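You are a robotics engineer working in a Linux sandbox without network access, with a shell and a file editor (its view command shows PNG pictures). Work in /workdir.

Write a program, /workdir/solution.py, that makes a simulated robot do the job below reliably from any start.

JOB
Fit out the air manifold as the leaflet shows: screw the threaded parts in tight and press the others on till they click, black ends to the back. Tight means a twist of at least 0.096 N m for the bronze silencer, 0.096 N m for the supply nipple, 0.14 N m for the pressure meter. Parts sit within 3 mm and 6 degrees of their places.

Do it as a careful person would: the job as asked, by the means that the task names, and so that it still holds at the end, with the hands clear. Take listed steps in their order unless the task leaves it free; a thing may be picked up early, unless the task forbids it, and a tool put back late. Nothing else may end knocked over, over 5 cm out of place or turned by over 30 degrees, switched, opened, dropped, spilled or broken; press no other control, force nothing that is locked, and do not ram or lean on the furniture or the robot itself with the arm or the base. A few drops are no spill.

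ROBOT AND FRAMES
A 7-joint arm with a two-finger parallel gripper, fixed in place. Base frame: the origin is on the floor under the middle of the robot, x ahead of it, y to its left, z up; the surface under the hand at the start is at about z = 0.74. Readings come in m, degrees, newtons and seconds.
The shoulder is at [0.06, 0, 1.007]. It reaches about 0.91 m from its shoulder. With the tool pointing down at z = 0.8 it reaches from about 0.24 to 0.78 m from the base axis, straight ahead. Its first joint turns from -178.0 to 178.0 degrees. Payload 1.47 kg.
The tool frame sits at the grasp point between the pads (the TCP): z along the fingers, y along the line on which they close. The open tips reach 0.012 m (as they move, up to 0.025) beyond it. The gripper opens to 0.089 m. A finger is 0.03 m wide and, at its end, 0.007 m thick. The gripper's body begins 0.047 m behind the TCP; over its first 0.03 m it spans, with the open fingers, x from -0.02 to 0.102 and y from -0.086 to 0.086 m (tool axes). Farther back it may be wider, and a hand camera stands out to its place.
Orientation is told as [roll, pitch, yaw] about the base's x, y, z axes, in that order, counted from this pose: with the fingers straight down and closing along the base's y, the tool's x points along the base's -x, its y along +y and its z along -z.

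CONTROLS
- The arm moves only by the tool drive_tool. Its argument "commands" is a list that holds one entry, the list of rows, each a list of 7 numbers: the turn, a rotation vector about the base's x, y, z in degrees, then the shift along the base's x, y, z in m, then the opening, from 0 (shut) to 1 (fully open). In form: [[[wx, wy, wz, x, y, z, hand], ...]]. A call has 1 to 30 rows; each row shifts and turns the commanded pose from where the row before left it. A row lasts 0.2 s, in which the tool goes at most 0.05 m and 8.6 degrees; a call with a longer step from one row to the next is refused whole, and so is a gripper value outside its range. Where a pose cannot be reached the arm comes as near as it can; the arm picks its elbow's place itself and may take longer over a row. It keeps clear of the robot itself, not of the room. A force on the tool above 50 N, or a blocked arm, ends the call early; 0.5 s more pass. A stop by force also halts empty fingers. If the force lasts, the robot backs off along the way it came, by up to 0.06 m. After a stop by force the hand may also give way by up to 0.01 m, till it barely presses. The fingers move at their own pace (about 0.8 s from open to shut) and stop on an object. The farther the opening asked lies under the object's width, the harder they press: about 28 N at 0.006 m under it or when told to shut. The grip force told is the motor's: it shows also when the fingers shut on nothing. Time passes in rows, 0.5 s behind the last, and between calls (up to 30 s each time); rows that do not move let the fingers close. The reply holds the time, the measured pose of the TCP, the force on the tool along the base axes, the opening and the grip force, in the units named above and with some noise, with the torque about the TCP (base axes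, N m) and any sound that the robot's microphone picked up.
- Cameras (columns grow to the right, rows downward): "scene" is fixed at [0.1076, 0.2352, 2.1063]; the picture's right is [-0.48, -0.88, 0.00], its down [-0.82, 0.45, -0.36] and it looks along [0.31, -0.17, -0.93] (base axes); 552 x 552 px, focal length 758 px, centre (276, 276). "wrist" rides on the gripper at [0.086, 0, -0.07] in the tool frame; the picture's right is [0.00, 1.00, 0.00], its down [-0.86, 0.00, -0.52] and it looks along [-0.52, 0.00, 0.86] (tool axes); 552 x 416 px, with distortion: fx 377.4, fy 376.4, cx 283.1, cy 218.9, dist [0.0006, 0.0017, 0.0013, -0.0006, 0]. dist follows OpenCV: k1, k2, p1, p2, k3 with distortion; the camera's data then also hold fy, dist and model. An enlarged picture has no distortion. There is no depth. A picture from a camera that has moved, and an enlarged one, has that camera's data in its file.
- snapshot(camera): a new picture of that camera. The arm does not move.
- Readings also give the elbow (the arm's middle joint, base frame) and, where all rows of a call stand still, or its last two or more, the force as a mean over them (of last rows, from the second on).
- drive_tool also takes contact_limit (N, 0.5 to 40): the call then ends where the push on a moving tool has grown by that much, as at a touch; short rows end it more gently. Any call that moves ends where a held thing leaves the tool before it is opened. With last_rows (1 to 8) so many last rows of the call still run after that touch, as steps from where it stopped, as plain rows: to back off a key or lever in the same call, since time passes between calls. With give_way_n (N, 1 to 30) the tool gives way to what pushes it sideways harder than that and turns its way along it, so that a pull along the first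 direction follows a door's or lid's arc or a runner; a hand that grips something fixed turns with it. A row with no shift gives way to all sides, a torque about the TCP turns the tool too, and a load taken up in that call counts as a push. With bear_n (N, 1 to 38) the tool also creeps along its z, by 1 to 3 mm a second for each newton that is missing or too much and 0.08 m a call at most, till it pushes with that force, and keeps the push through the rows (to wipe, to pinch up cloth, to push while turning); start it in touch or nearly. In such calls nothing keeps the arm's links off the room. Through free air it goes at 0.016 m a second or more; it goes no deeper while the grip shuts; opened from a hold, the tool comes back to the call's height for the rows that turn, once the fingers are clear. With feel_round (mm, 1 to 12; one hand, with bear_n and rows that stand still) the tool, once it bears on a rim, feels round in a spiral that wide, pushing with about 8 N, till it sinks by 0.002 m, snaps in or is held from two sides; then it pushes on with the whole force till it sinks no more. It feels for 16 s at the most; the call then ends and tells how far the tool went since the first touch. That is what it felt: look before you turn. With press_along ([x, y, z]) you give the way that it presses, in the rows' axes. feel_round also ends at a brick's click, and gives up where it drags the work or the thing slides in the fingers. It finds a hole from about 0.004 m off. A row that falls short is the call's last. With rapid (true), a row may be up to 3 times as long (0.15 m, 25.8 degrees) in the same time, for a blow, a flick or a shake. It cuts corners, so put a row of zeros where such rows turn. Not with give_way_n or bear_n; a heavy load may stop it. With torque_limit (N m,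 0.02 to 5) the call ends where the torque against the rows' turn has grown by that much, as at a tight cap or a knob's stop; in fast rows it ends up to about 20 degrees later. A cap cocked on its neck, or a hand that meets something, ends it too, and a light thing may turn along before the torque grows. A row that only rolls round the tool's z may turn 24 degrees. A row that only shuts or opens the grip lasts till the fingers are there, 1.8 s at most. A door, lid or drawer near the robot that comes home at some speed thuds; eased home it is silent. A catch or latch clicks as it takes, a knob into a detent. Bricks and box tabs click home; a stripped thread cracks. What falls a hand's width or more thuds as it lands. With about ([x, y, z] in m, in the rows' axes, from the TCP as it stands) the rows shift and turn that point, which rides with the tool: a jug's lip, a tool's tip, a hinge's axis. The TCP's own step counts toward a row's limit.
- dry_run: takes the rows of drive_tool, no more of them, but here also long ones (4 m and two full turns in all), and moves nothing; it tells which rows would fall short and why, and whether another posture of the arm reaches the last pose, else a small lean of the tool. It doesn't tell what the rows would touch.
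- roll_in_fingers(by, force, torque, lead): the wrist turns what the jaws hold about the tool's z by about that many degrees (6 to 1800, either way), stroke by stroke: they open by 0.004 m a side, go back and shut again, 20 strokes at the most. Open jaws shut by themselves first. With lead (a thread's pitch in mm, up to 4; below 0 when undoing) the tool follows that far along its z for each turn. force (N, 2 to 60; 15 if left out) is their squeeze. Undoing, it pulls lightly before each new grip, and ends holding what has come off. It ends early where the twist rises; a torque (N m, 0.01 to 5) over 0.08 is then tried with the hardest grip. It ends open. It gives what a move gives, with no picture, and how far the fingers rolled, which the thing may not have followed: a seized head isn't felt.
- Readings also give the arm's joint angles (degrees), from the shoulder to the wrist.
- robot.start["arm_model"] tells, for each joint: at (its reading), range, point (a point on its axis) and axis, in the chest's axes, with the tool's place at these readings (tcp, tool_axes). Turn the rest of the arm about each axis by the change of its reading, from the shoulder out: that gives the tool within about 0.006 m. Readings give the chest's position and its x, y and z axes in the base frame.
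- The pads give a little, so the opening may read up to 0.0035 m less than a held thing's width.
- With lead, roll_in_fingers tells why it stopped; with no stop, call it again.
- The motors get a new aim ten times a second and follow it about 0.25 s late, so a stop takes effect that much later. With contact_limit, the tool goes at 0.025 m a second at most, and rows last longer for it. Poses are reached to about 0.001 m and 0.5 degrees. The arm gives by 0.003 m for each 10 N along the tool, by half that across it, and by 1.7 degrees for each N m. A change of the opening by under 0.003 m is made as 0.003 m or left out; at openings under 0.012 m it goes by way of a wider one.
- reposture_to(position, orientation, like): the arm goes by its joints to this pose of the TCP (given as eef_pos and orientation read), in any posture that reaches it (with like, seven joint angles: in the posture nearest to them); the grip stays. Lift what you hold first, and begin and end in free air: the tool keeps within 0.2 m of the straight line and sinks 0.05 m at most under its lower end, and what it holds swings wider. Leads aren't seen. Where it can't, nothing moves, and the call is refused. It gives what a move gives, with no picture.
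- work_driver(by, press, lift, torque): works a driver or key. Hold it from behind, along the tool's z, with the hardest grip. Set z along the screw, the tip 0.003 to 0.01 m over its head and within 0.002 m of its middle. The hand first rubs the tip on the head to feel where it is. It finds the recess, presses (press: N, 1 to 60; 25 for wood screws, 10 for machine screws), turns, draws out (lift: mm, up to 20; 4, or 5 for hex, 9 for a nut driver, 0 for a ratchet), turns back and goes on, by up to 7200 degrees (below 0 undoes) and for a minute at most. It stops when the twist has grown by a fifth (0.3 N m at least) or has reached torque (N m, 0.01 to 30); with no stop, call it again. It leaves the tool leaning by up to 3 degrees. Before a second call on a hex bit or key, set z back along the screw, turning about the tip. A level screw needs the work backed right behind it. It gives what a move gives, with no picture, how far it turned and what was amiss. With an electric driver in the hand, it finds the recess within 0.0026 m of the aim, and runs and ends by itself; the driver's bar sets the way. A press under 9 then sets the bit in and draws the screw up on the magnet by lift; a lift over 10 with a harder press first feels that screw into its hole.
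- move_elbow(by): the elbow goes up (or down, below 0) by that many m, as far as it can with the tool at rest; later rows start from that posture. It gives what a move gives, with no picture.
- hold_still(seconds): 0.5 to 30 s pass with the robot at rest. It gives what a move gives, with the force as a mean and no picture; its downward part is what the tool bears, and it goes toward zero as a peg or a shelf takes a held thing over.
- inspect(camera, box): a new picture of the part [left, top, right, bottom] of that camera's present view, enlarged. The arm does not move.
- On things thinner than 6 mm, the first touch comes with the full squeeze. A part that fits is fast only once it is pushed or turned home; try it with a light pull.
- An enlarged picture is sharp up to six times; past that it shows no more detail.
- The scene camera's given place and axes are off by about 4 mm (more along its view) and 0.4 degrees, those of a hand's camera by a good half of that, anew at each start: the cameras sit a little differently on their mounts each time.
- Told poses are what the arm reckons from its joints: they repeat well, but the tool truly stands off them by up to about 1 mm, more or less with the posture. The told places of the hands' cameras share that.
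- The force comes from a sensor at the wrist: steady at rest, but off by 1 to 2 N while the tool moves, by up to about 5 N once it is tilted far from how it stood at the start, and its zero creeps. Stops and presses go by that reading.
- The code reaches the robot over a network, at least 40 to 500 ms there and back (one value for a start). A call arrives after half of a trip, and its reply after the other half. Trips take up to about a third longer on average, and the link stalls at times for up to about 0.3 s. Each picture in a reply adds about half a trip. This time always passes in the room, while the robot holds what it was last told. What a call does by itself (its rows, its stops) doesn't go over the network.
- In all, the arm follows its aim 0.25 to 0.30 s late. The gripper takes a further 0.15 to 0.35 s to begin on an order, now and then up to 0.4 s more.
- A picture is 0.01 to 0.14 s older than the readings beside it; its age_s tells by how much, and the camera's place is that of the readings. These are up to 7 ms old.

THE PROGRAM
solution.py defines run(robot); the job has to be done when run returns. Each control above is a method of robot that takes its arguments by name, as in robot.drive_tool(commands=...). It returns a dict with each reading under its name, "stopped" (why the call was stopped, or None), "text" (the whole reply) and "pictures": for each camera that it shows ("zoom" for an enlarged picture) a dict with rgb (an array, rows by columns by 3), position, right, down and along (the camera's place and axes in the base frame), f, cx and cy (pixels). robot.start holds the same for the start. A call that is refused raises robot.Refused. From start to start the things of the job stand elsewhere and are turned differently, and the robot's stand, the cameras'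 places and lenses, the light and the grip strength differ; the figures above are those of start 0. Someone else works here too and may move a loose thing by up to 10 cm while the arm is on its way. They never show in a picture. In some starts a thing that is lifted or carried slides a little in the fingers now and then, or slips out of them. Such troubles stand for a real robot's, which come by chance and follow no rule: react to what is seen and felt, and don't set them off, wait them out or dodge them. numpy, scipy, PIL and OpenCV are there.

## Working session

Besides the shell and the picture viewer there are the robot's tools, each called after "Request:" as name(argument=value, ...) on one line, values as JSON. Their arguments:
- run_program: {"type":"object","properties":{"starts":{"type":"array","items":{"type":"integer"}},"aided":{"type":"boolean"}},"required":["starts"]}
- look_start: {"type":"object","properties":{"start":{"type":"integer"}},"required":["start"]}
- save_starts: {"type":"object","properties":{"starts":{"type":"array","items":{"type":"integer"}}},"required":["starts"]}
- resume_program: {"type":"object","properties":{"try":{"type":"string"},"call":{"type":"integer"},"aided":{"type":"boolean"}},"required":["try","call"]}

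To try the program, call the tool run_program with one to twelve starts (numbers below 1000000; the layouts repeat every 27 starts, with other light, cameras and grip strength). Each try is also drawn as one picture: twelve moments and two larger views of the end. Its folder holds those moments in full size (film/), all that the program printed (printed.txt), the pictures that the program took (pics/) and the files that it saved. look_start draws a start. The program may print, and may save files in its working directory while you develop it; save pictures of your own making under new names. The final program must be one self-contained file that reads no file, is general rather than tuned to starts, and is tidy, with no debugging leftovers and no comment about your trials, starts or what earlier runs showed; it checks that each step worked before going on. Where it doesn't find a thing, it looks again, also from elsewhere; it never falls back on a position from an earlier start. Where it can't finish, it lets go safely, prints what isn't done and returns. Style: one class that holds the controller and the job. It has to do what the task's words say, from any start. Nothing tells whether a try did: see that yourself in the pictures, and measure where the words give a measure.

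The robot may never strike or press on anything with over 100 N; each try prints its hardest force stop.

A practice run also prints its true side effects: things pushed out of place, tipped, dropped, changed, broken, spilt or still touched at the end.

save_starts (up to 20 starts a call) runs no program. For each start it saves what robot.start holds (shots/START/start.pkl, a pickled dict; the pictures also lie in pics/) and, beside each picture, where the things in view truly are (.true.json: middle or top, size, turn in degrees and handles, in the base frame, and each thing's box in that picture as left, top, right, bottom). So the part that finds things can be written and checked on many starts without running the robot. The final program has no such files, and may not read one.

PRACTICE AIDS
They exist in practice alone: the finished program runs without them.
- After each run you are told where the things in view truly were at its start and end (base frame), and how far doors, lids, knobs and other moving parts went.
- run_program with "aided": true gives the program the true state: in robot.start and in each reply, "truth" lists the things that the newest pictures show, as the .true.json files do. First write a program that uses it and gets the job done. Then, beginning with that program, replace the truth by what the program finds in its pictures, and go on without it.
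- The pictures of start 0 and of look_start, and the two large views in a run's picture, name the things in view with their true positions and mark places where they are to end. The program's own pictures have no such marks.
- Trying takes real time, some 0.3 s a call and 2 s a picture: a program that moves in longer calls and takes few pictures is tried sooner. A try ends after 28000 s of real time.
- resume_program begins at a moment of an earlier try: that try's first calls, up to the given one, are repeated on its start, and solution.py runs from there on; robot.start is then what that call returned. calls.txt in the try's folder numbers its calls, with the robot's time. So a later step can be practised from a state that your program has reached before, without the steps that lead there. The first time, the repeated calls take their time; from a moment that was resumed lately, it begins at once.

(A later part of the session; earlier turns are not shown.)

View /workdir/tmp/leaf.png

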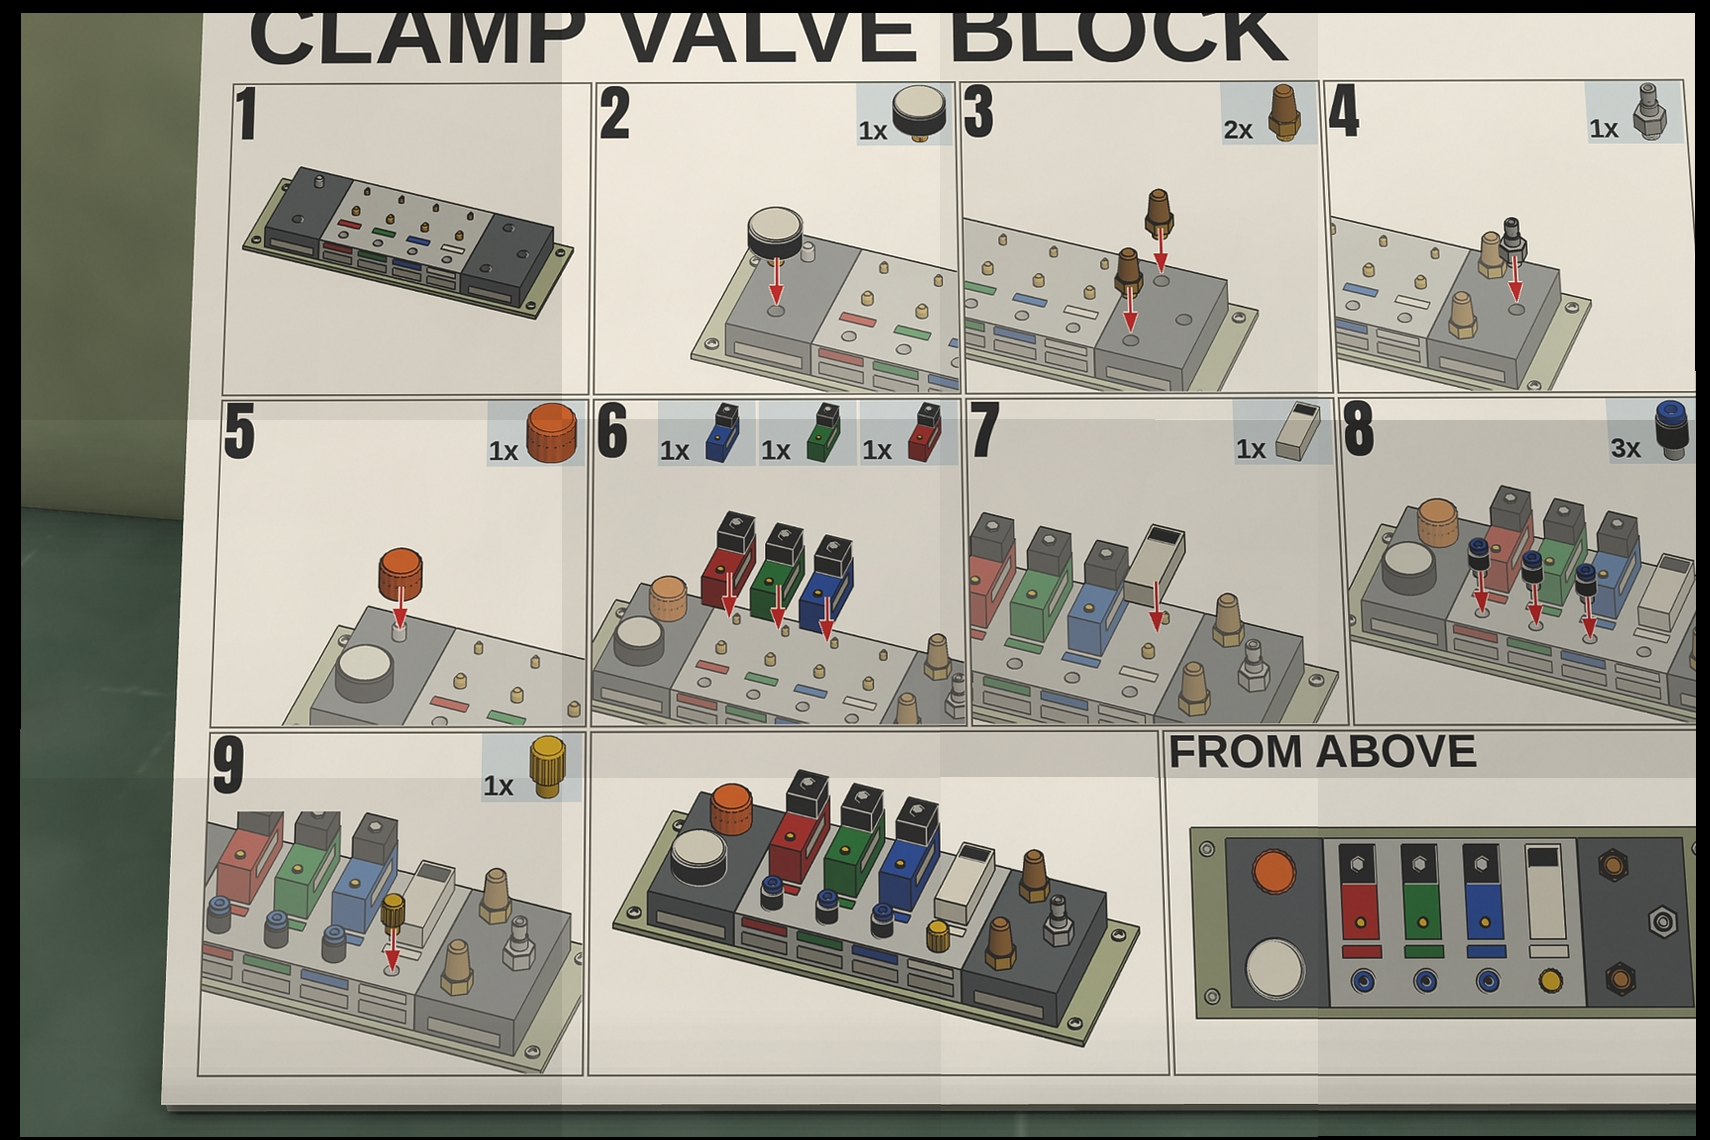

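View /workdir/tmp/a.png

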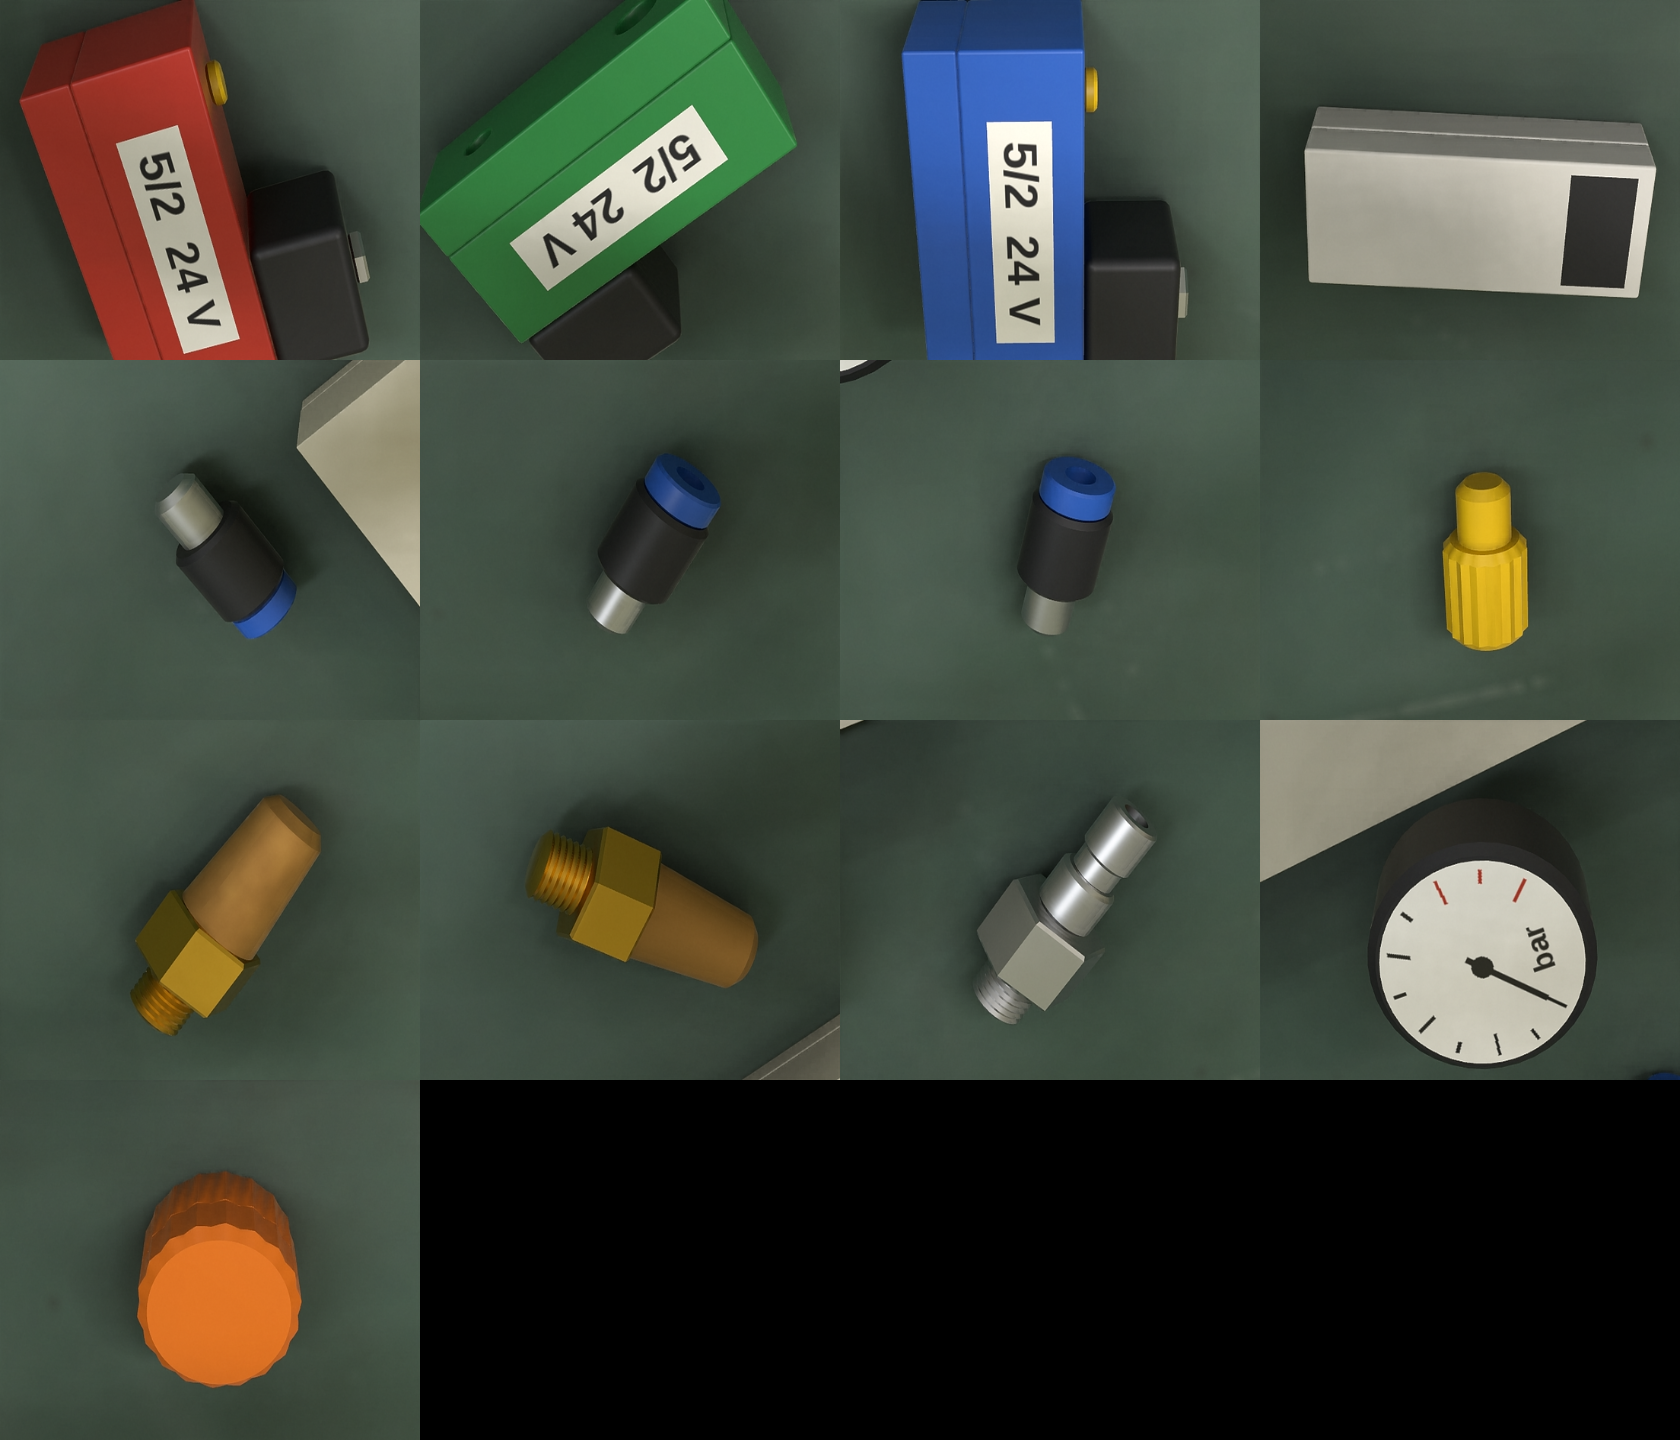

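```bash
cd /workdir; cat > dev/kin.py <<'EOF'
import numpy as np
from scipy.spatial.transform import Rotation as Rot
R0=np.diag([-1.,1,-1])
def E(*a): return Rot.from_euler('xyz',a,degrees=True).as_matrix()@R0
def rpy(R): return Rot.from_matrix(R@R0).as_euler('xyz',degrees=True)
class Arm:
    def __init__(s,start):
        m=start['arm_model']; c=np.array(start['chest position']); A=np.array(start['chest axes']).T
        s.q0=np.radians(m['at']); s.lo,s.hi=np.radians(m['range']).T
        s.pt=np.array(m['point'])@A.T+c; s.ax=np.array(m['axis'])@A.T; s.ax/=np.linalg.norm(s.ax,axis=1)[:,None]
        s.p0=A@m['tcp']+c; s.R0=Rot.from_matrix(A@np.array(m['tool_axes']).T).as_matrix()
        s.K=np.array([np.cross(np.eye(3),a) for a in s.ax]); s.K2=s.K@s.K
    def fk(s,q):
        n=len(q); R=np.tile(np.eye(3),(n,1,1)); t=np.zeros((n,3)); P=np.empty((n,7,3)); X=np.empty((n,7,3))
        d=q-s.q0; sn=np.sin(d); cs=1-np.cos(d)
        for j in range(7):
            P[:,j]=R@s.pt[j]+t; X[:,j]=R@s.ax[j]
            R=R@(np.eye(3)+sn[:,j,None,None]*s.K[j]+cs[:,j,None,None]*s.K2[j])
            t=P[:,j]-R@s.pt[j]
        return R@s.p0+t,R@s.R0,P,X
    def ik(s,p,R,q,it=40,margin=0.15):
        q=q.copy(); lo=s.lo+margin; hi=s.hi-margin
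        for k in range(it):
            pc,Rc,P,X=s.fk(q)
            e=np.hstack([p-pc,0.25*Rot.from_matrix(R@Rc.transpose(0,2,1)).as_rotvec()])
            J=np.concatenate([np.cross(X,pc[:,None]-P),0.25*X],2).transpose(0,2,1)
            Ji=J.transpose(0,2,1)@np.linalg.inv(J@J.transpose(0,2,1)+(1e-3 if k<it-8 else 1e-5)*np.eye(6))
            g=np.zeros_like(q)
            if k<it-8:
                g[:,2]=-0.3*q[:,2]; g-=0.6*(np.maximum(q-hi+0.5,0)+np.minimum(q-lo-0.5,0))
            dq=(Ji@(e-(J@g[...,None])[...,0])[...,None])[...,0]+g
            dq*=np.minimum(1,0.5/np.abs(dq).max(1,keepdims=True).clip(1e-9))
            q=np.clip(q+dq,lo,hi)
        return q,np.linalg.norm(e,axis=1)
    def solve(s,p,R):
        a=np.arctan2(p[1],p[0]-.06)
        seeds=np.array([[a,.3,0,1.5,j5,1.2,j7] for j5 in (-1,0,1) for j7 in (-2,0,2)])
        q,e=s.ik(np.array(p),R,seeds)
        c=np.where(e<1e-3,0,100+e)+np.abs(q[:,2])+0.3*np.abs(q[:,4])+0.2*np.abs(q[:,6])
        i=np.argmin(c); return q[i],e[i]
EOF
cat > dev/base.py <<'EOF'
import numpy as np, pickle, os, sys, time
from kin import *
def rot(r): return E(*r['orientation'])
def proj(c,P):
    d=np.array(P)-c['position']; z=d@c['along']
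    return np.stack([c['cx']+c['f']*(d@c['right'])/z, c['cy']+c.get('fy',c['f'])*(d@c['down'])/z],-1)
CAM=np.array([0.086,0,-0.07]); LOOK=np.array([-0.5189,0,0.8548])
class C:
    def __init__(s,robot):
        s.r=robot; s.last=robot.start; s.log=[]; s.g=1.0
        st=robot.start if 'arm_model' in robot.start else pickle.load(open('/workdir/shots/0/start.pkl','rb'))
        s.arm=Arm(st)
    def show(s,tag='',full=False):
        l=s.last
        print(tag,l['t'],l['eef_pos'],l['orientation'],'F',l['contact_force'],'T',l['ft_torque'],'w',l['grip_width'],l['gripper_force'],l['stopped'],l.get('joint angles'))
        known=('t:','eef_pos','orientation','contact_force','ft_torque','grip_width','gripper_force','joint angles','elbow','chest','joints allow')
        for x in l['text'].split('\n'):
            if not x.startswith(known): print('     >>',x)
    def p(s): return np.array(s.last['eef_pos'])
    def R(s): return rot(s.last)
    def rows(s,rows,tag='rows',**k):
        s.last=s.r.drive_tool(commands=[[list(map(float,r)) for r in rows]],**k); s.show(tag)
    def go(s,p,R=None,g=None,step=0.04,still=2,**k):
        if g is not None: s.g=g
        p0=s.p();R1=s.R()
        if R is None: R=R1
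        w=Rot.from_matrix(R@R1.T).as_rotvec(degrees=True);d=np.array(p)-p0
        n=int(min(30-still,max(1,np.ceil(np.linalg.norm(w)/8),np.ceil(np.linalg.norm(d)/step))))
        s.rows([[*(w/n),*(d/n),s.g]]*n+[[0,0,0,0,0,0,s.g]]*still,'go',**k)
    def grip(s,w):
        s.g=float(np.clip(w/0.0889,0,1)); s.rows([[0,0,0,0,0,0,s.g]],'grip')
    def jump(s,p,R):
        q,e=s.arm.solve(p,R)
        s.last=s.r.reposture_to(position=list(map(float,p)),orientation=list(map(float,rpy(R))),like=list(map(float,np.degrees(q))))
        s.show('jump %s %.4f'%(np.degrees(q).round(0),e))
    def hold(s,t=0.5):
        s.last=s.r.hold_still(seconds=t); s.show('hold')
    def snap(s,tag,cam='wrist'):
        r=s.r.snapshot(camera=cam); s.log.append((tag,r,s.last)); return r['pictures'][cam]
    def zoom(s,tag,box,cam='wrist'):
        r=s.r.inspect(camera=cam,box=[int(b) for b in box]); s.log.append((tag,r,s.last)); return r['pictures']['zoom']
    def cam(s):
        R=s.R(); return dict(position=s.p()+R@CAM,right=R[:,1],down=R@[-0.8548,0,-0.5189],along=R@LOOK,f=377.4,cx=283.1,cy=218.9)
    def zoomat(s,tag,P,r,cam='wrist'):
        k=s.cam() if cam=='wrist' else s.scene
        u=proj(k,P); h=k['f']*r/np.linalg.norm(P-k['position']); H=416 if cam=='wrist' else 552
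        return s.zoom(tag,[max(0,u[0]-h),max(0,u[1]-h),min(552,u[0]+h),min(H,u[1]+h)],cam)
    def save(s): pickle.dump(s.log,open('log.pkl','wb'))
EOF
cat > solution.py <<'EOF'
import sys; sys.path.insert(0,'/workdir/dev')
from base import *
def run(robot):
    t0=time.time()
    c=C(robot); c.scene=robot.start['pictures']['scene']
    for tgt,name in (([0.565,0.0,0.775],'man'),([0.56,-0.30,0.758],'hold')):
        tgt=np.array(tgt)
        for yaw,tilt,d in ((180,31,0.26),(90,15,0.27),(-90,15,0.27),(20,0,0.25),(180,-10,0.27)):
            R=E(0,tilt,yaw)
            c.jump(tgt-R@LOOK*d-R@CAM,R); c.hold()
            c.snap(name)
            if name=='man':
                for y in (-.1,0,.1): c.zoomat(name,tgt+[0,y,0],0.075)
            else: c.zoomat(name,tgt,0.11)
    print(time.time()-t0)
    # gripper silhouettes
    R=E(0,-80,0)
    c.jump([0.55,-0.3,0.95],R); c.hold()
    for w in (0.089,0.06,0.04,0.018,0):
        c.grip(w); c.hold()
        c.zoomat('gr',c.p()-R[:,2]*0.04,0.1,'scene'); c.snap('fing')
    c.zoomat('gr',c.p()-R[:,2]*0.14,0.22,'scene')
    R=R@Rot.from_euler('z',90,degrees=True).as_matrix()
    c.jump([0.55,-0.3,0.95],R); c.hold()
    c.zoomat('gr',c.p()-R[:,2]*0.04,0.12,'scene');c.zoomat('gr',c.p()-R[:,2]*0.14,0.22,'scene')
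    c.save();print(time.time()-t0)
EOF
```

```text
(no output)
```

Request:
run_program(starts=[0])

```text
start 0: the program ran to its end; ended at 82 s after 77 calls; force stops 0; side effects: none; picture: runs/006_start0/film.png
truly, at the start (base frame, m): red solenoid valve middle [0.488, 0.298, 0.752], turned 135.0 degrees; green solenoid valve middle [0.403, 0.034, 0.752], turned 38.0 degrees; blue solenoid valve middle [0.701, 0.326, 0.752], turned 114.0 degrees; blanking plate middle [0.592, 0.314, 0.749], turned 25.0 degrees; hose fitting middle [0.525, -0.446, 0.748], turned 179.0 degrees; hose fitting middle [0.428, -0.192, 0.748], turned -56.0 degrees; hose fitting middle [0.709, -0.283, 0.748], turned -35.0 degrees; port stopper middle [0.678, -0.151, 0.748], turned 169.0 degrees; bronze silencer middle [0.415, -0.097, 0.749], turned 128.0 degrees; bronze silencer middle [0.469, -0.352, 0.749], turned 26.0 degrees; supply nipple middle [0.659, -0.22, 0.75], turned 157.0 degrees; pressure meter middle [0.637, -0.294, 0.759], turned 175.0 degrees; regulator cap middle [0.686, -0.042, 0.752], turned 72.0 degrees
truly, at the end (base frame, m): red solenoid valve middle [0.488, 0.298, 0.752], turned 135.0 degrees; green solenoid valve middle [0.403, 0.034, 0.752], turned 38.0 degrees; blue solenoid valve middle [0.701, 0.326, 0.752], turned 114.0 degrees; blanking plate middle [0.592, 0.314, 0.749], turned 25.0 degrees; hose fitting middle [0.428, -0.192, 0.748], turned -56.0 degrees; hose fitting middle [0.709, -0.283, 0.748], turned -35.0 degrees; port stopper middle [0.678, -0.151, 0.748], turned 169.0 degrees; bronze silencer middle [0.415, -0.097, 0.749], turned 128.0 degrees; bronze silencer middle [0.469, -0.352, 0.749], turned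 26.0 degrees; supply nipple middle [0.659, -0.22, 0.75], turned 157.0 degrees; pressure meter middle [0.637, -0.294, 0.759], turned 175.0 degrees; regulator cap middle [0.686, -0.042, 0.752], turned 72.0 degrees; valve block leaflet middle [0.855, 0.005, 0.873], turned -81.0 degrees
.08, 0.18] w 0.0888 0.0 None [-45.3, 9.8, 0.0, 133.7, 122.9, 56.3, 30.5]
     >> mean force: [-0.08, -1.19, 0.46]
grip 63.2 [0.5499, -0.3004, 0.9494] [0.2, -79.8, -0.3] F [0.0, -1.3, 0.5] T [0.01, 0.08, 0.21] w 0.0888 0.1 None [-45.3, 9.8, 0.0, 133.7, 122.9, 56.3, 30.5]
     >> mean force: [-0.08, -1.21, 0.48]
hold 64.3 [0.5499, -0.3004, 0.9494] [0.2, -79.8, -0.3] F [-0.1, -1.2, 0.6] T [0.01, 0.1, 0.2] w 0.0888 0.1 None [-45.3, 9.8, 0.0, 133.7, 122.9, 56.3, 30.5]
     >> mean force: [-0.04, -1.23, 0.46]
grip 66.0 [0.5499, -0.3004, 0.9494] [0.2, -79.8, -0.3] F [0.1, -1.2, 0.4] T [0.01, 0.07, 0.19] w 0.0599 0.1 None [-45.3, 9.8, 0.0, 133.7, 122.9, 56.3, 30.5]
     >> mean force: [-0.01, -1.24, 0.48]
hold 67.1 [0.5499, -0.3004, 0.9494] [0.2, -79.8, -0.3] F [-0.1, -1.3, 0.5] T [0.01, 0.09, 0.2] w 0.0599 0.2 None [-45.3, 9.8, 0.0, 133.7, 122.9, 56.3, 30.5]
     >> mean force: [0.01, -1.23, 0.47]
grip 68.7 [0.5499, -0.3004, 0.9494] [0.2, -79.8, -0.3] F [0.1, -1.2, 0.5] T [0.01, 0.1, 0.2] w 0.04 0.0 None [-45.3, 9.8, 0.0, 133.7, 122.9, 56.3, 30.5]
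     >> mean force: [-0.03, -1.17, 0.44]
hold 69.7 [0.5499, -0.3004, 0.9494] [0.2, -79.8, -0.3] F [-0.1, -1.1, 0.5] T [0.01, 0.08, 0.18] w 0.04 0.0 None [-45.3, 9.8, 0.0, 133.7, 122.9, 56.3, 30.5]
     >> mean force: [-0.06, -1.16, 0.47]
grip 71.3 [0.5499, -0.3004, 0.9494] [0.2, -79.8, -0.3] F [0.0, -1.1, 0.5] T [0.01, 0.08, 0.18] w 0.0181 0.1 None [-45.3, 9.8, 0.0, 133.7, 122.9, 56.3, 30.5]
     >> mean force: [-0.1, -1.13, 0.45]
hold 72.3 [0.5499, -0.3004, 0.9494] [0.2, -79.8, -0.3] F [0.0, -1.1, 0.5] T [0.0, 0.08, 0.18] w 0.0181 0.0 None [-45.3, 9.8, 0.0, 133.7, 122.9, 56.3, 30.5]
     >> mean force: [-0.11, -1.13, 0.45]
grip 74.1 [0.5499, -0.3004, 0.9494] [0.2, -79.8, -0.3] F [-0.1, -1.2, 0.5] T [0.01, 0.08, 0.19] w 0.0 22.7 None [-45.3, 9.8, 0.0, 133.7, 122.9, 56.3, 30.5]
     >> mean force: [-0.09, -1.13, 0.47]
hold 75.2 [0.5499, -0.3004, 0.9494] [0.2, -79.8, -0.3] F [-0.1, -1.0, 0.5] T [0.0, 0.08, 0.17] w 0.0 22.2 None [-45.3, 9.8, 0.0, 133.7, 122.9, 56.3, 30.5]
     >> mean force: [-0.09, -1.13, 0.48]
jump [-60.  35.   7. 126. -60. -66. -75.] 0.0000 80.4 [0.5498, -0.2998, 0.9501] [80.1, 0.0, -90.2] F [-0.1, -1.3, 0.5] T [0.01, 0.08, 0.21] w 0.0 22.5 None [-59.7, 34.8, 6.4, 126.3, -59.1, -66.5, -75.4]
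hold 81.5 [0.5499, -0.2998, 0.9496] [80.1, 0.1, -90.2] F [0.0, -1.0, 0.5] T [0.0, 0.08, 0.16] w 0.0 22.2 None [-59.7, 34.9, 6.4, 126.3, -59.1, -66.5, -75.4]
     >> mean force: [0.02, -1.01, 0.53]
83.06311416625977
```

```bash
cd /workdir; cat > dev/mont.py <<'EOF'
import cv2,numpy as np
def mont(ims,path,cols=4,size=(400,400),labels=None):
    out=[]
    for i,im in enumerate(ims):
        s=min(size[0]/im.shape[1],size[1]/im.shape[0]); a=cv2.resize(im,None,fx=s,fy=s,interpolation=cv2.INTER_AREA if s<1 else cv2.INTER_CUBIC)
        t=np.zeros((size[1],size[0],3),np.uint8); t[:a.shape[0],:a.shape[1]]=a[:size[1],:size[0],::-1]
        cv2.putText(t,str(labels[i] if labels else i),(3,15),0,0.5,(0,255,255),1); out.append(t)
    out+=[out[0]*0]*(-len(out)%cols)
    cv2.imwrite(path,np.vstack([np.hstack(out[i:i+cols]) for i in range(0,len(out),cols)]))
def pic(r): return list(r['pictures'].values())[0]
EOF
grep jump runs/006_start0/printed.txt | cut -c1-200; cd dev; python3 -c "
from mont import *; import pickle
L=pickle.load(open('../runs/006_start0/log.pkl','rb'))
mont([pic(r)['rgb'] for t,r,l in L if t=='gr'][::],'../tmp/a.png',4,(450,450))
mont([pic(r)['rgb'] for t,r,l in L if t=='man'],'../tmp/b.png',4,(350,300))
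"
```

```text
jump [  0. -12.  -0. 150.   0.  11.  -0.] 0.0000 3.6 [0.5279, 0.0004, 0.9302] [0.3, 30.9, -179.6] F [-0.6, -0.6, -0.4] T [0.06, -0.1, 0.04] w 0.0888 0.0 None [1.6, -12.4, -1.7, 150.1, -1.9, 11.4, 1.3]
jump [  5.   9.   0. 111. -17.  63. 103.] 0.0000 8.1 [0.5652, -0.0107, 0.9444] [0.0, 15.2, 89.9] F [-0.6, -0.3, 0.0] T [0.05, -0.07, 0.01] w 0.0888 0.0 None [5.9, 8.8, -1.0, 110.7, -16.9, 62.9, 103.0]
jump [  -5.    9.   -0.  111.   17.   63. -103.] 0.0000 14.6 [0.5648, 0.0106, 0.944] [0.1, 15.0, -90.2] F [-0.3, -0.3, 0.2] T [0.03, -0.04, 0.0] w 0.0888 0.1 None [-9.0, 8.7, 4.4, 111.1, 16.1, 62.4, -
jump [ -1.   2.  -1. 123.   0.  55. 158.] 0.0000 22.2 [0.5235, -0.0151, 0.9189] [0.2, 0.1, 20.2] F [-0.5, -0.2, 0.2] T [0.02, -0.07, 0.0] w 0.0888 0.0 None [3.8, 2.1, -5.8, 122.7, 0.5, 55.4, 157.5]
jump [ 0. 34.  0. 76.  0. 80. -0.] 0.0000 27.7 [0.646, -0.0002, 0.9236] [-0.2, -10.0, 179.9] F [-0.4, -0.6, -0.1] T [0.08, -0.05, -0.02] w 0.0888 0.0 None [-0.4, 33.5, 0.5, 76.2, 0.0, 80.3, 0.1]
jump [-36.   7.  -0. 127.  42.  27. -71.] 0.0000 32.4 [0.5243, -0.2998, 0.9136] [-0.1, 31.1, -179.9] F [-0.3, -0.4, 0.1] T [0.03, -0.03, 0.03] w 0.0888 0.1 None [-32.7, 7.0, -3.3, 126.4, 43.0, 27.2, -
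jump [-28.  20.   0. 101. -17.  54.  72.] 0.0000 38.2 [0.5596, -0.3106, 0.9275] [0.1, 15.0, 90.1] F [-0.4, -0.6, -0.3] T [0.07, -0.06, 0.01] w 0.0888 0.2 None [-24.9, 19.6, -3.1, 100.7, -15.3, 53.7, 7
jump [ -35.   30.    0.   82.   13.   77. -129.] 0.0000 44.3 [0.5594, -0.2892, 0.9266] [-0.1, 15.0, -90.0] F [-0.4, -0.9, -0.2] T [0.13, -0.04, -0.02] w 0.0888 0.0 None [-35.2, 29.7, 0.5, 82.6, 12.3, 
jump [-34.  20.  -0. 102.   0.  58. 126.] 0.0000 51.4 [0.5185, -0.3154, 0.9016] [0.2, 0.1, 20.3] F [-0.4, -0.6, -0.1] T [0.08, -0.06, -0.01] w 0.0888 0.1 None [-33.2, 20.1, -1.5, 101.9, 0.6, 58.3, 124
jump [-26.  54.   0.  45.  -4.  90. -25.] 0.0000 56.6 [0.6414, -0.2999, 0.9068] [0.1, -9.9, -179.9] F [-0.2, -0.3, 0.1] T [0.04, -0.03, -0.01] w 0.0888 0.0 None [-27.1, 53.4, 3.4, 45.9, -7.0, 89.8, -2
jump [-45.  10.  -0. 134. 123.  57.  30.] 0.0000 61.3 [0.5495, -0.3006, 0.9494] [0.8, -79.9, -1.0] F [-0.3, -1.3, 0.4] T [0.01, 0.07, 0.2] w 0.0888 0.1 None [-45.4, 9.8, 0.0, 133.8, 123.0, 56.3, 30.6]
jump [-60.  35.   7. 126. -60. -66. -75.] 0.0000 80.4 [0.5498, -0.2998, 0.9501] [80.1, 0.0, -90.2] F [-0.1, -1.3, 0.5] T [0.01, 0.08, 0.21] w 0.0 22.5 None [-59.7, 34.8, 6.4, 126.3, -59.1, -66.5, -75.
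```

View /workdir/tmp/a.png

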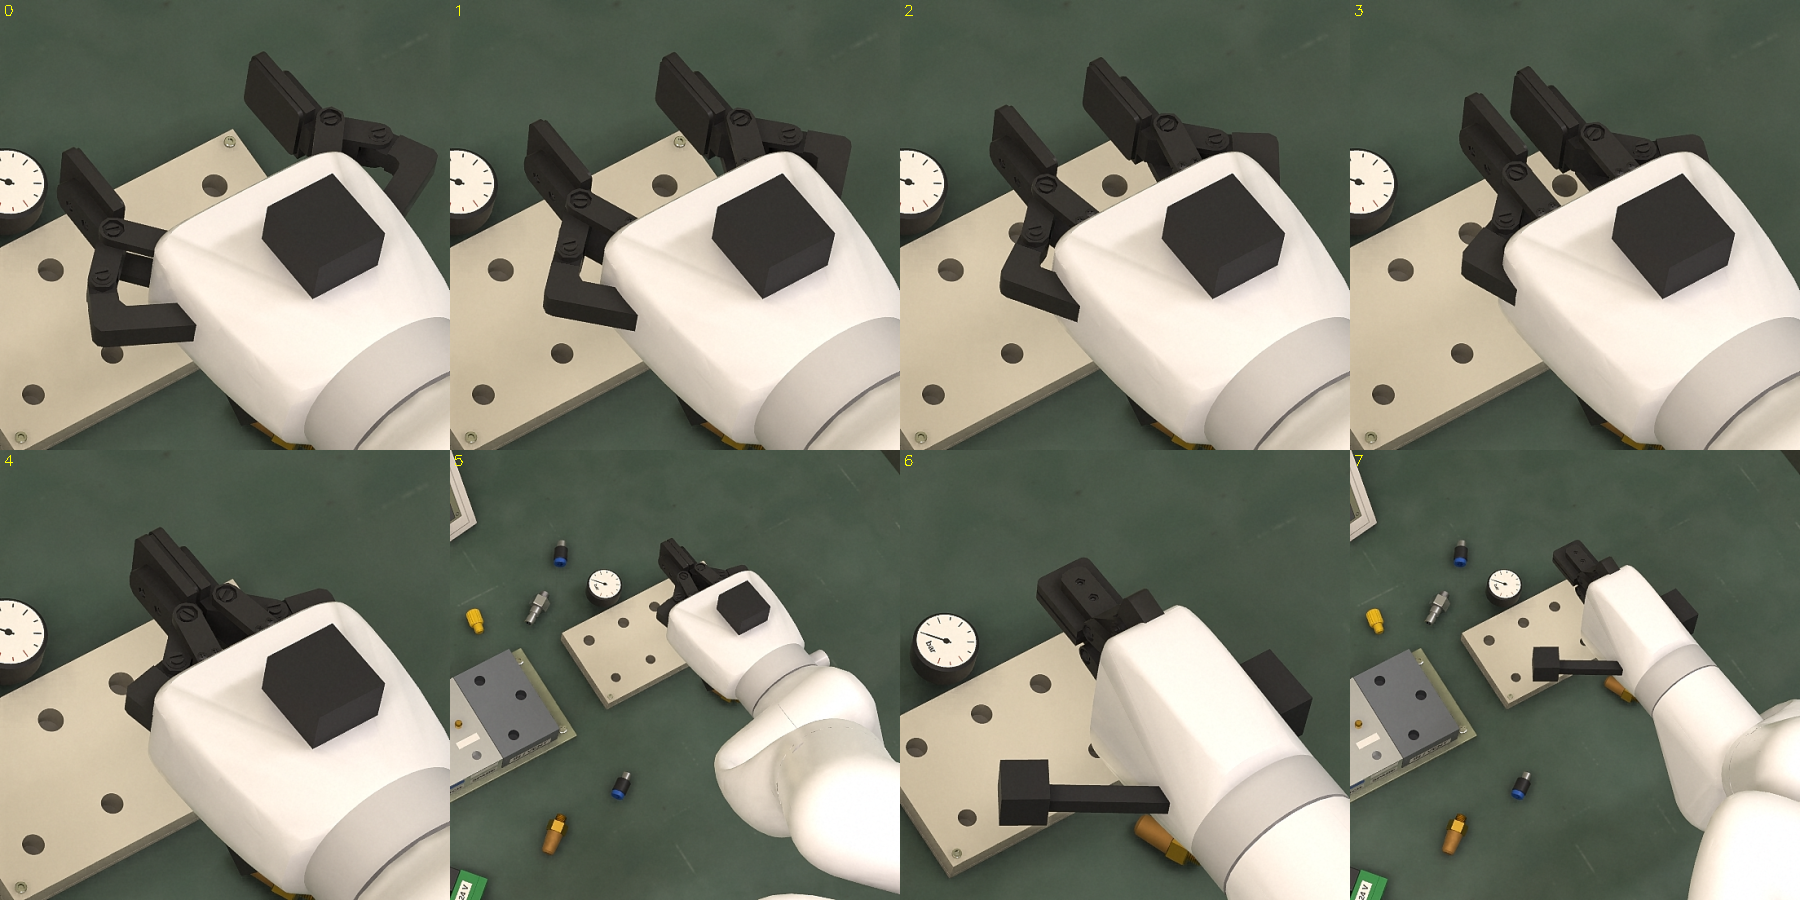

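View /workdir/tmp/b.png

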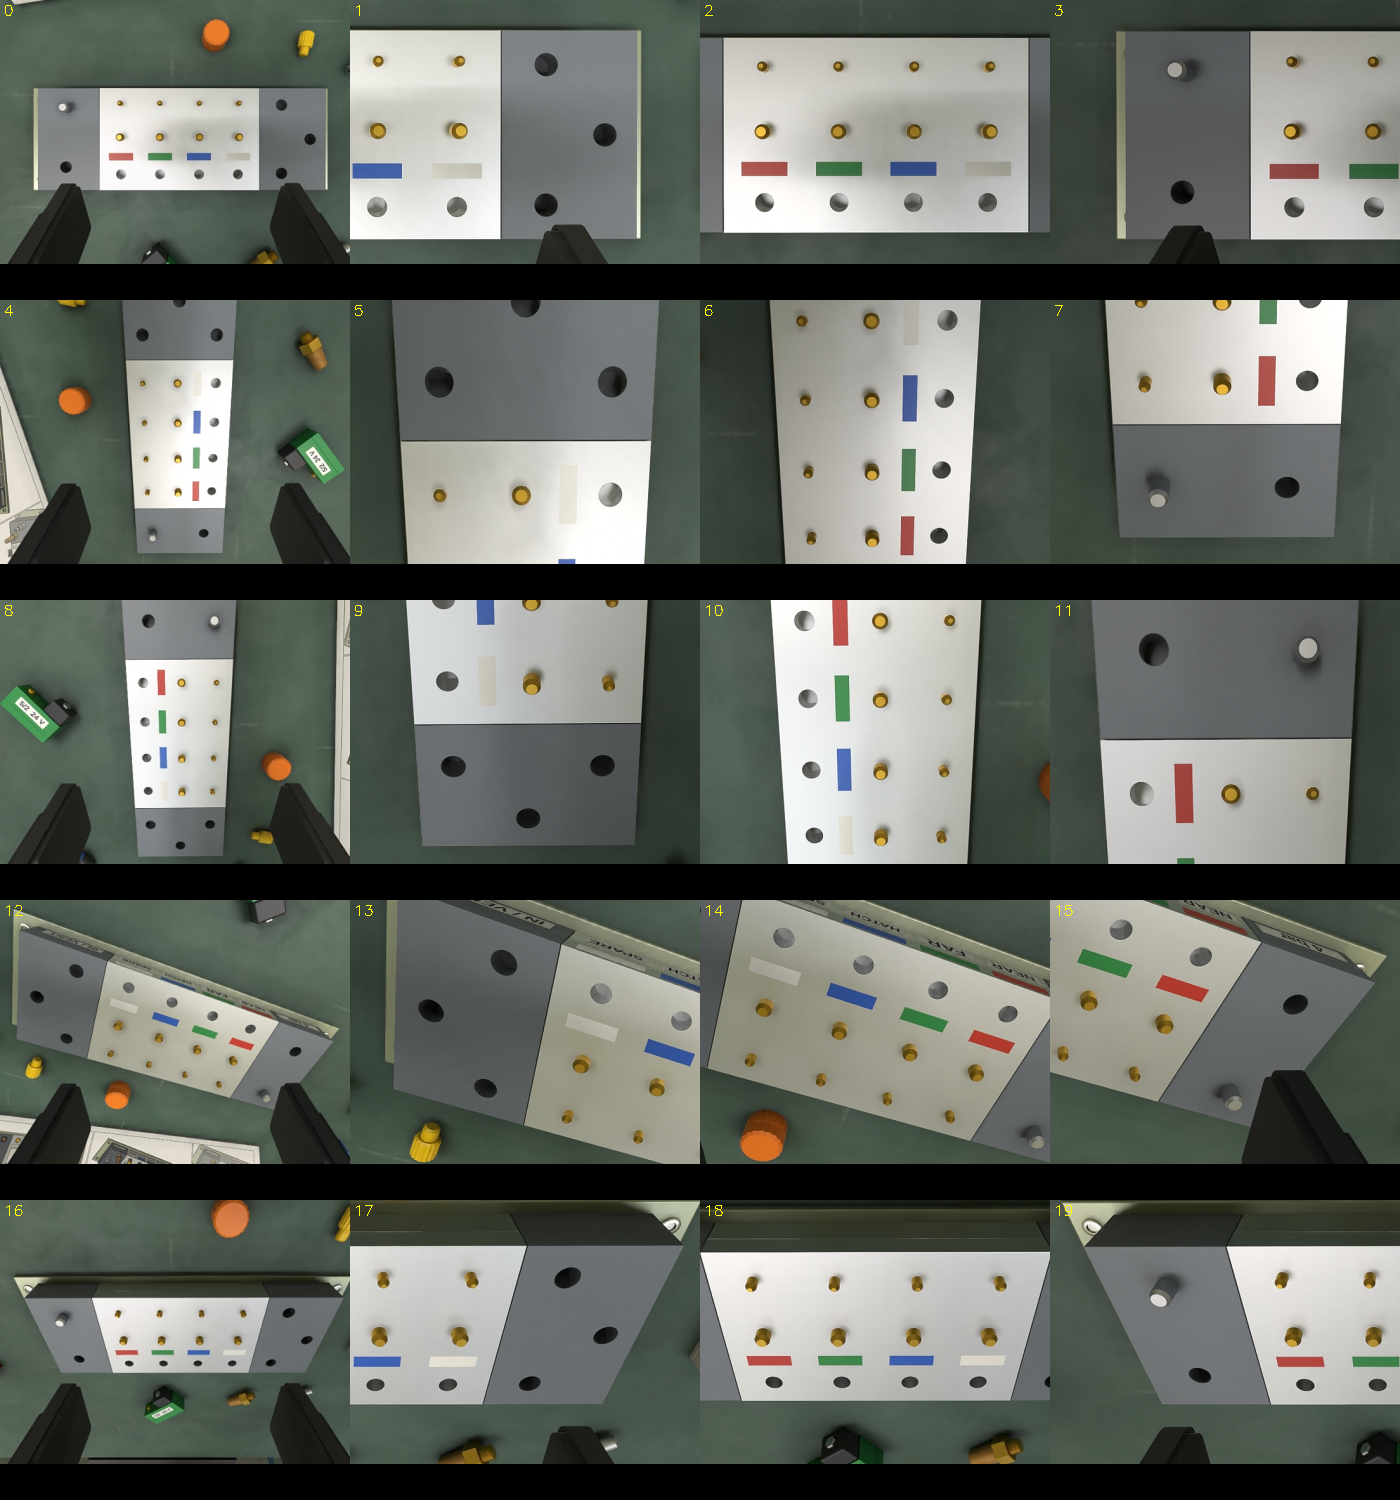

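```bash
cd /workdir/dev; cat > geo.py <<'EOF'
import numpy as np,cv2,pickle
from scipy.spatial.transform import Rotation as Rot
from scipy.optimize import least_squares
from mont import *
class Cam:
    def __init__(s,k,cal=None):
        s.rgb=k['rgb']; s.f=k['f']; s.fy=k.get('fy',k['f']); s.cx=k['cx']-.5; s.cy=k['cy']-.5
        s.Rn=Rot.from_matrix(np.array([k['right'],k['down'],k['along']]).T).as_matrix(); s.pn=np.array(k['position']); s.set(cal)
    def set(s,cal):
        if cal is None: s.R=s.Rn; s.p=s.pn
        else: s.R=s.Rn@Rot.from_rotvec(cal[3:6]).as_matrix(); s.p=s.pn+s.Rn@cal[:3]
        return s
    def proj(s,P):
        d=(np.asarray(P)-s.p)@s.R
        return np.stack([s.cx+s.f*d[...,0]/d[...,2],s.cy+s.fy*d[...,1]/d[...,2]],-1)
    def ray(s,u):
        u=np.asarray(u,float); return np.stack([(u[...,0]-s.cx)/s.f,(u[...,1]-s.cy)/s.fy,np.ones(u.shape[:-1])],-1)@s.R.T
    def onz(s,u,z):
        r=s.ray(u); return s.p+r*((z-s.p[2])/r[...,2])[...,None]
    def rect(s,o,ex,ey,nx,ny,res):
        X,Y=np.meshgrid(np.arange(-nx,nx+1)*res,np.arange(-ny,ny+1)*res)
        P=np.array(o)+X[...,None]*np.array(ex)+Y[...,None]*np.array(ey)
        u=s.proj(P).astype(np.float32)
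        return cv2.remap(s.rgb,u[...,0],u[...,1],cv2.INTER_CUBIC),P,u
EOF
cat > t1.py <<'EOF'
from geo import *
L=pickle.load(open('../runs/006_start0/log.pkl','rb'))
M=[Cam(pic(r)) for t,r,l in L if t=='man']; H=[Cam(pic(r)) for t,r,l in L if t=='hold']
# rough features from montage pixels of view 0 (scale 350/552)
s=552/350
F={'meter':(66,167),'silB':(281,105),'silF':(281,173),'nip':(310,139),'red':(121,156.5),'green':(160,156.5),'blue':(199,156.5)}
for k,(u,v) in F.items(): F[k]=M[0].onz((u*s,v*s),0.775)
obs=[]
def cen(c,P,kind):
    im,G,u=c.rect(P,(1,0,0),(0,1,0),110,130 if kind else 110,0.00015)
    im=im.astype(float)
    a=(im.max(2)-im.min(2)) if kind else -im.sum(2)
    a=cv2.GaussianBlur(a,(0,0),1.5)
    bg=np.median(np.r_[a[0],a[-1],a[:,0],a[:,-1]]); 
    if kind: a=a*(np.abs(np.arange(221)-110)<62)
    n,l,st,ce=cv2.connectedComponentsWithStats((a>(bg+(np.percentile(a,90) if kind else np.percentile(a,92)))/2-(0 if kind else 0.15*(np.percentile(a,92)-bg))).astype(np.uint8))
    i=l[l.shape[0]//2,l.shape[1]//2]
    if i==0: return
    m=l==i
    if m[0].any() or m[-1].any() or m[:,0].any() or m[:,-1].any(): return
    uu=u[m]
    if uu.min()<2 or uu[:,0].max()>c.rgb.shape[1]-3 or uu[:,1].max()>c.rgb.shape[0]-3: return
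    return c.proj(G[m].mean(0)),st[i,2]*.15,st[i,3]*.15
cal=np.zeros(6); names=list(F)
for it in range(3):
    obs=[]
    for i,c in enumerate(M):
        if i%4==0: continue
        c.set(cal)
        for j,k in enumerate(names):
            r=cen(c,F[k],j>3)
            if r: obs.append((i,j,*r))
    def res(x):
        P=x[6:].reshape(-1,3)
        return np.concatenate([(M[i].set(x[:6]).proj(P[j])-u)*np.linalg.norm(P[j]-M[i].p)/M[i].f*1000 for i,j,u,*_ in obs])
    r=least_squares(res,np.r_[cal,np.ravel([F[k] for k in names])],loss='soft_l1',f_scale=0.3,x_scale=0.001)
    cal=r.x[:6]; F=dict(zip(names,r.x[6:].reshape(-1,3)))
print(len(obs),cal[:3]*1000,np.degrees(cal[3:]),np.std(r.fun))
for k in F: print(k,(F[k]*1000).round(2),np.median([o[3:] for o in obs if names[o[1]]==k],0))
e=r.fun.reshape(-1,2)
for v in range(5): print(v,e[[o[0]//4==v for o in obs]].round(1).tolist())
np.save('cal0.npy',cal)
EOF
python3 t1.py
```

```text
43 [-0.70336517 -0.50330692 10.58871073] [0.16322815 0.05449111 0.02638866] 0.06677462488540496
meter [537.24 119.37 776.26] [12.15 12.15]
silB [ 602.3  -104.63  776.17] [12. 12.]
silF [ 530.83 -104.76  775.97] [12. 12.]
nip [ 566.61 -134.57  776.07] [12. 12.]
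red [548.02  62.4  776.49] [ 7.65 25.05]
green [548.09  21.83 776.48] [ 7.65 24.9 ]
blue [548.13 -18.7  776.35] [ 7.575 24.9  ]
0 [[0.1, -0.0], [0.1, 0.0], [0.0, -0.0], [0.1, 0.0], [0.1, 0.0], [0.1, 0.0], [0.1, -0.0], [0.0, 0.1], [0.0, 0.0], [0.0, -0.0]]
1 [[0.1, 0.2], [-0.1, 0.1], [-0.0, -0.0], [-0.0, -0.0], [-0.1, 0.0], [-0.0, -0.1], [-0.0, -0.1]]
2 [[-0.0, -0.1], [0.0, -0.1], [-0.0, -0.0], [-0.0, -0.1], [-0.0, -0.1], [0.0, 0.1], [0.0, -0.0]]
3 [[-0.0, 0.0], [-0.0, -0.1], [0.1, -0.0], [-0.0, -0.0], [0.0, 0.0], [-0.1, 0.0], [-0.0, -0.0], [-0.0, -0.0], [-0.0, -0.0], [-0.1, -0.0]]
4 [[0.1, -0.1], [0.1, 0.1], [0.1, 0.0], [-0.1, 0.1], [-0.1, 0.0], [-0.2, 0.1], [-0.1, -0.0], [-0.2, 0.0], [-0.1, 0.0]]
```

```bash
cd /workdir/dev; python3 - <<'EOF'
import re
s=open('geo.py').read()
s=s.replace("s.rgb=k['rgb'];","s.rgb=k['rgb']; s.dist=k.get('dist');")
s=s.replace("""        return np.stack([s.cx+s.f*d[...,0]/d[...,2],s.cy+s.fy*d[...,1]/d[...,2]],-1)""","""        x=d[...,0]/d[...,2]; y=d[...,1]/d[...,2]
        if s.dist is not None:
            k1,k2,p1,p2,_=s.dist; r=x*x+y*y; g=1+k1*r+k2*r*r
            x,y=x*g+2*p1*x*y+p2*(r+2*x*x),y*g+p1*(r+2*y*y)+2*p2*x*y
        return np.stack([s.cx+s.f*x,s.cy+s.fy*y],-1)""")
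open('geo.py','w').write(s)
s=open('t1.py').read()
s=s.replace("# rough","L4=pickle.load(open('../runs/004_start0/log.pkl','rb'))\nM+=[Cam(pic(r)) for t,r in L4 if t.startswith('man')]\n# rough").replace("if i%4==0: continue","if i%4==0 and i<20: continue").replace("range(5)","range(6)")
s+='''
ims=[]
for c in (M[0],M[12],M[16]):
    ims.append(c.set(cal).rect([0.567,0,F['nip'][2]],(0,-1,0),(-1,0,0),850,330,0.0002)[0])
cv2.imwrite('../tmp/a.png',np.vstack(ims[:2])[...,::-1])
'''
open('t1.py','w').write(s)
EOF
python3 t1.py
```

```text
58 [-0.01280813 -1.58053     1.32322471] [-0.07021783 -0.08558559  0.11219338] 0.1473312636096794
meter [536.43 123.66 776.59] [12.75 12.6 ]
silB [ 603.41 -108.6   776.37] [12.45 12.45]
silF [ 529.32 -108.58  776.13] [12.45 12.45]
nip [ 566.36 -139.72  776.15] [12.45 12.45]
red [547.45  64.62 776.71] [ 7.95 25.95]
green [547.42  22.58 776.65] [ 7.8 25.8]
blue [547.44 -19.48 776.58] [ 7.8 25.8]
0 [[0.3, -0.0], [0.1, 0.1], [0.3, 0.1], [0.1, 0.1], [0.1, 0.1], [0.1, 0.1], [0.1, 0.1], [0.1, -0.0], [-0.0, 0.1], [-0.0, 0.1]]
1 [[-0.1, -0.1], [-0.0, -0.2], [-0.0, -0.1], [0.0, -0.1], [-0.1, -0.1], [-0.0, -0.2], [-0.0, -0.2]]
2 [[-0.0, -0.1], [-0.0, -0.2], [-0.0, -0.2], [-0.1, -0.1], [-0.1, -0.1], [-0.2, -0.2], [-0.1, -0.1]]
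3 [[0.1, 0.2], [-0.0, 0.2], [0.1, 0.2], [-0.2, 0.2], [-0.2, 0.1], [-0.2, 0.1], [-0.2, 0.1], [-0.2, 0.2], [-0.2, 0.1], [-0.2, 0.1]]
4 [[0.3, 0.1], [0.2, 0.1], [0.4, 0.0], [-0.1, 0.1], [-0.3, 0.1], [-0.2, 0.1], [-0.1, 0.1], [-0.3, 0.1], [-0.3, 0.1]]
5 [[-0.1, 0.0], [0.1, -0.0], [0.1, 0.1], [0.1, 0.1], [-0.1, 0.0], [-0.1, 0.1], [0.0, 0.1], [0.1, -0.1], [0.1, -0.1], [0.2, -0.1], [0.3, -0.0], [0.2, -0.5], [0.1, -0.2], [0.1, -0.3], [0.0, -0.2]]
```

```bash
cd /workdir/dev; cat > t2.py <<'EOF'
from geo import *
L=pickle.load(open('../runs/006_start0/log.pkl','rb')); cal=np.load('cal0.npy')
M=[Cam(pic(r),cal) for t,r,l in L if t=='man']; H=[Cam(pic(r),cal) for t,r,l in L if t=='hold']
def grid(im,nx,ny,res):
    im=im.copy()
    for x in range(-200,201,10):
        u=int(round(nx-x*.001/res)); v=int(round(ny-x*.001/res))
        cv2.line(im,(u,0),(u,12),(255,255,0)); cv2.putText(im,str(x),(u-12,24),0,.35,(255,255,0))
        cv2.line(im,(0,v),(12,v),(255,255,0)); cv2.putText(im,str(x),(14,v+4),0,.35,(255,255,0))
    return im
def merged(cs,o,nx,ny,res):
    out=None
    for c in cs:
        im,P,u=c.rect(o,(0,-1,0),(-1,0,0),nx,ny,res)
        ok=(u.min(2)>2)&(u[...,0]<c.rgb.shape[1]-3)&(u[...,1]<c.rgb.shape[0]-3)
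        if out is None: out=im
        out[ok]=im[ok]
    return grid(out,nx,ny,res)
a=merged(M[0:4],[0.5664,0.0016,0.7764],900,330,0.0002)
b=merged(H[0:2],[0.56,-0.30,0.758],900,330,0.0002)
cv2.imwrite('../tmp/a.png',np.vstack([a,b])[...,::-1])
EOF
python3 t2.py
```

```text
(no output)
```

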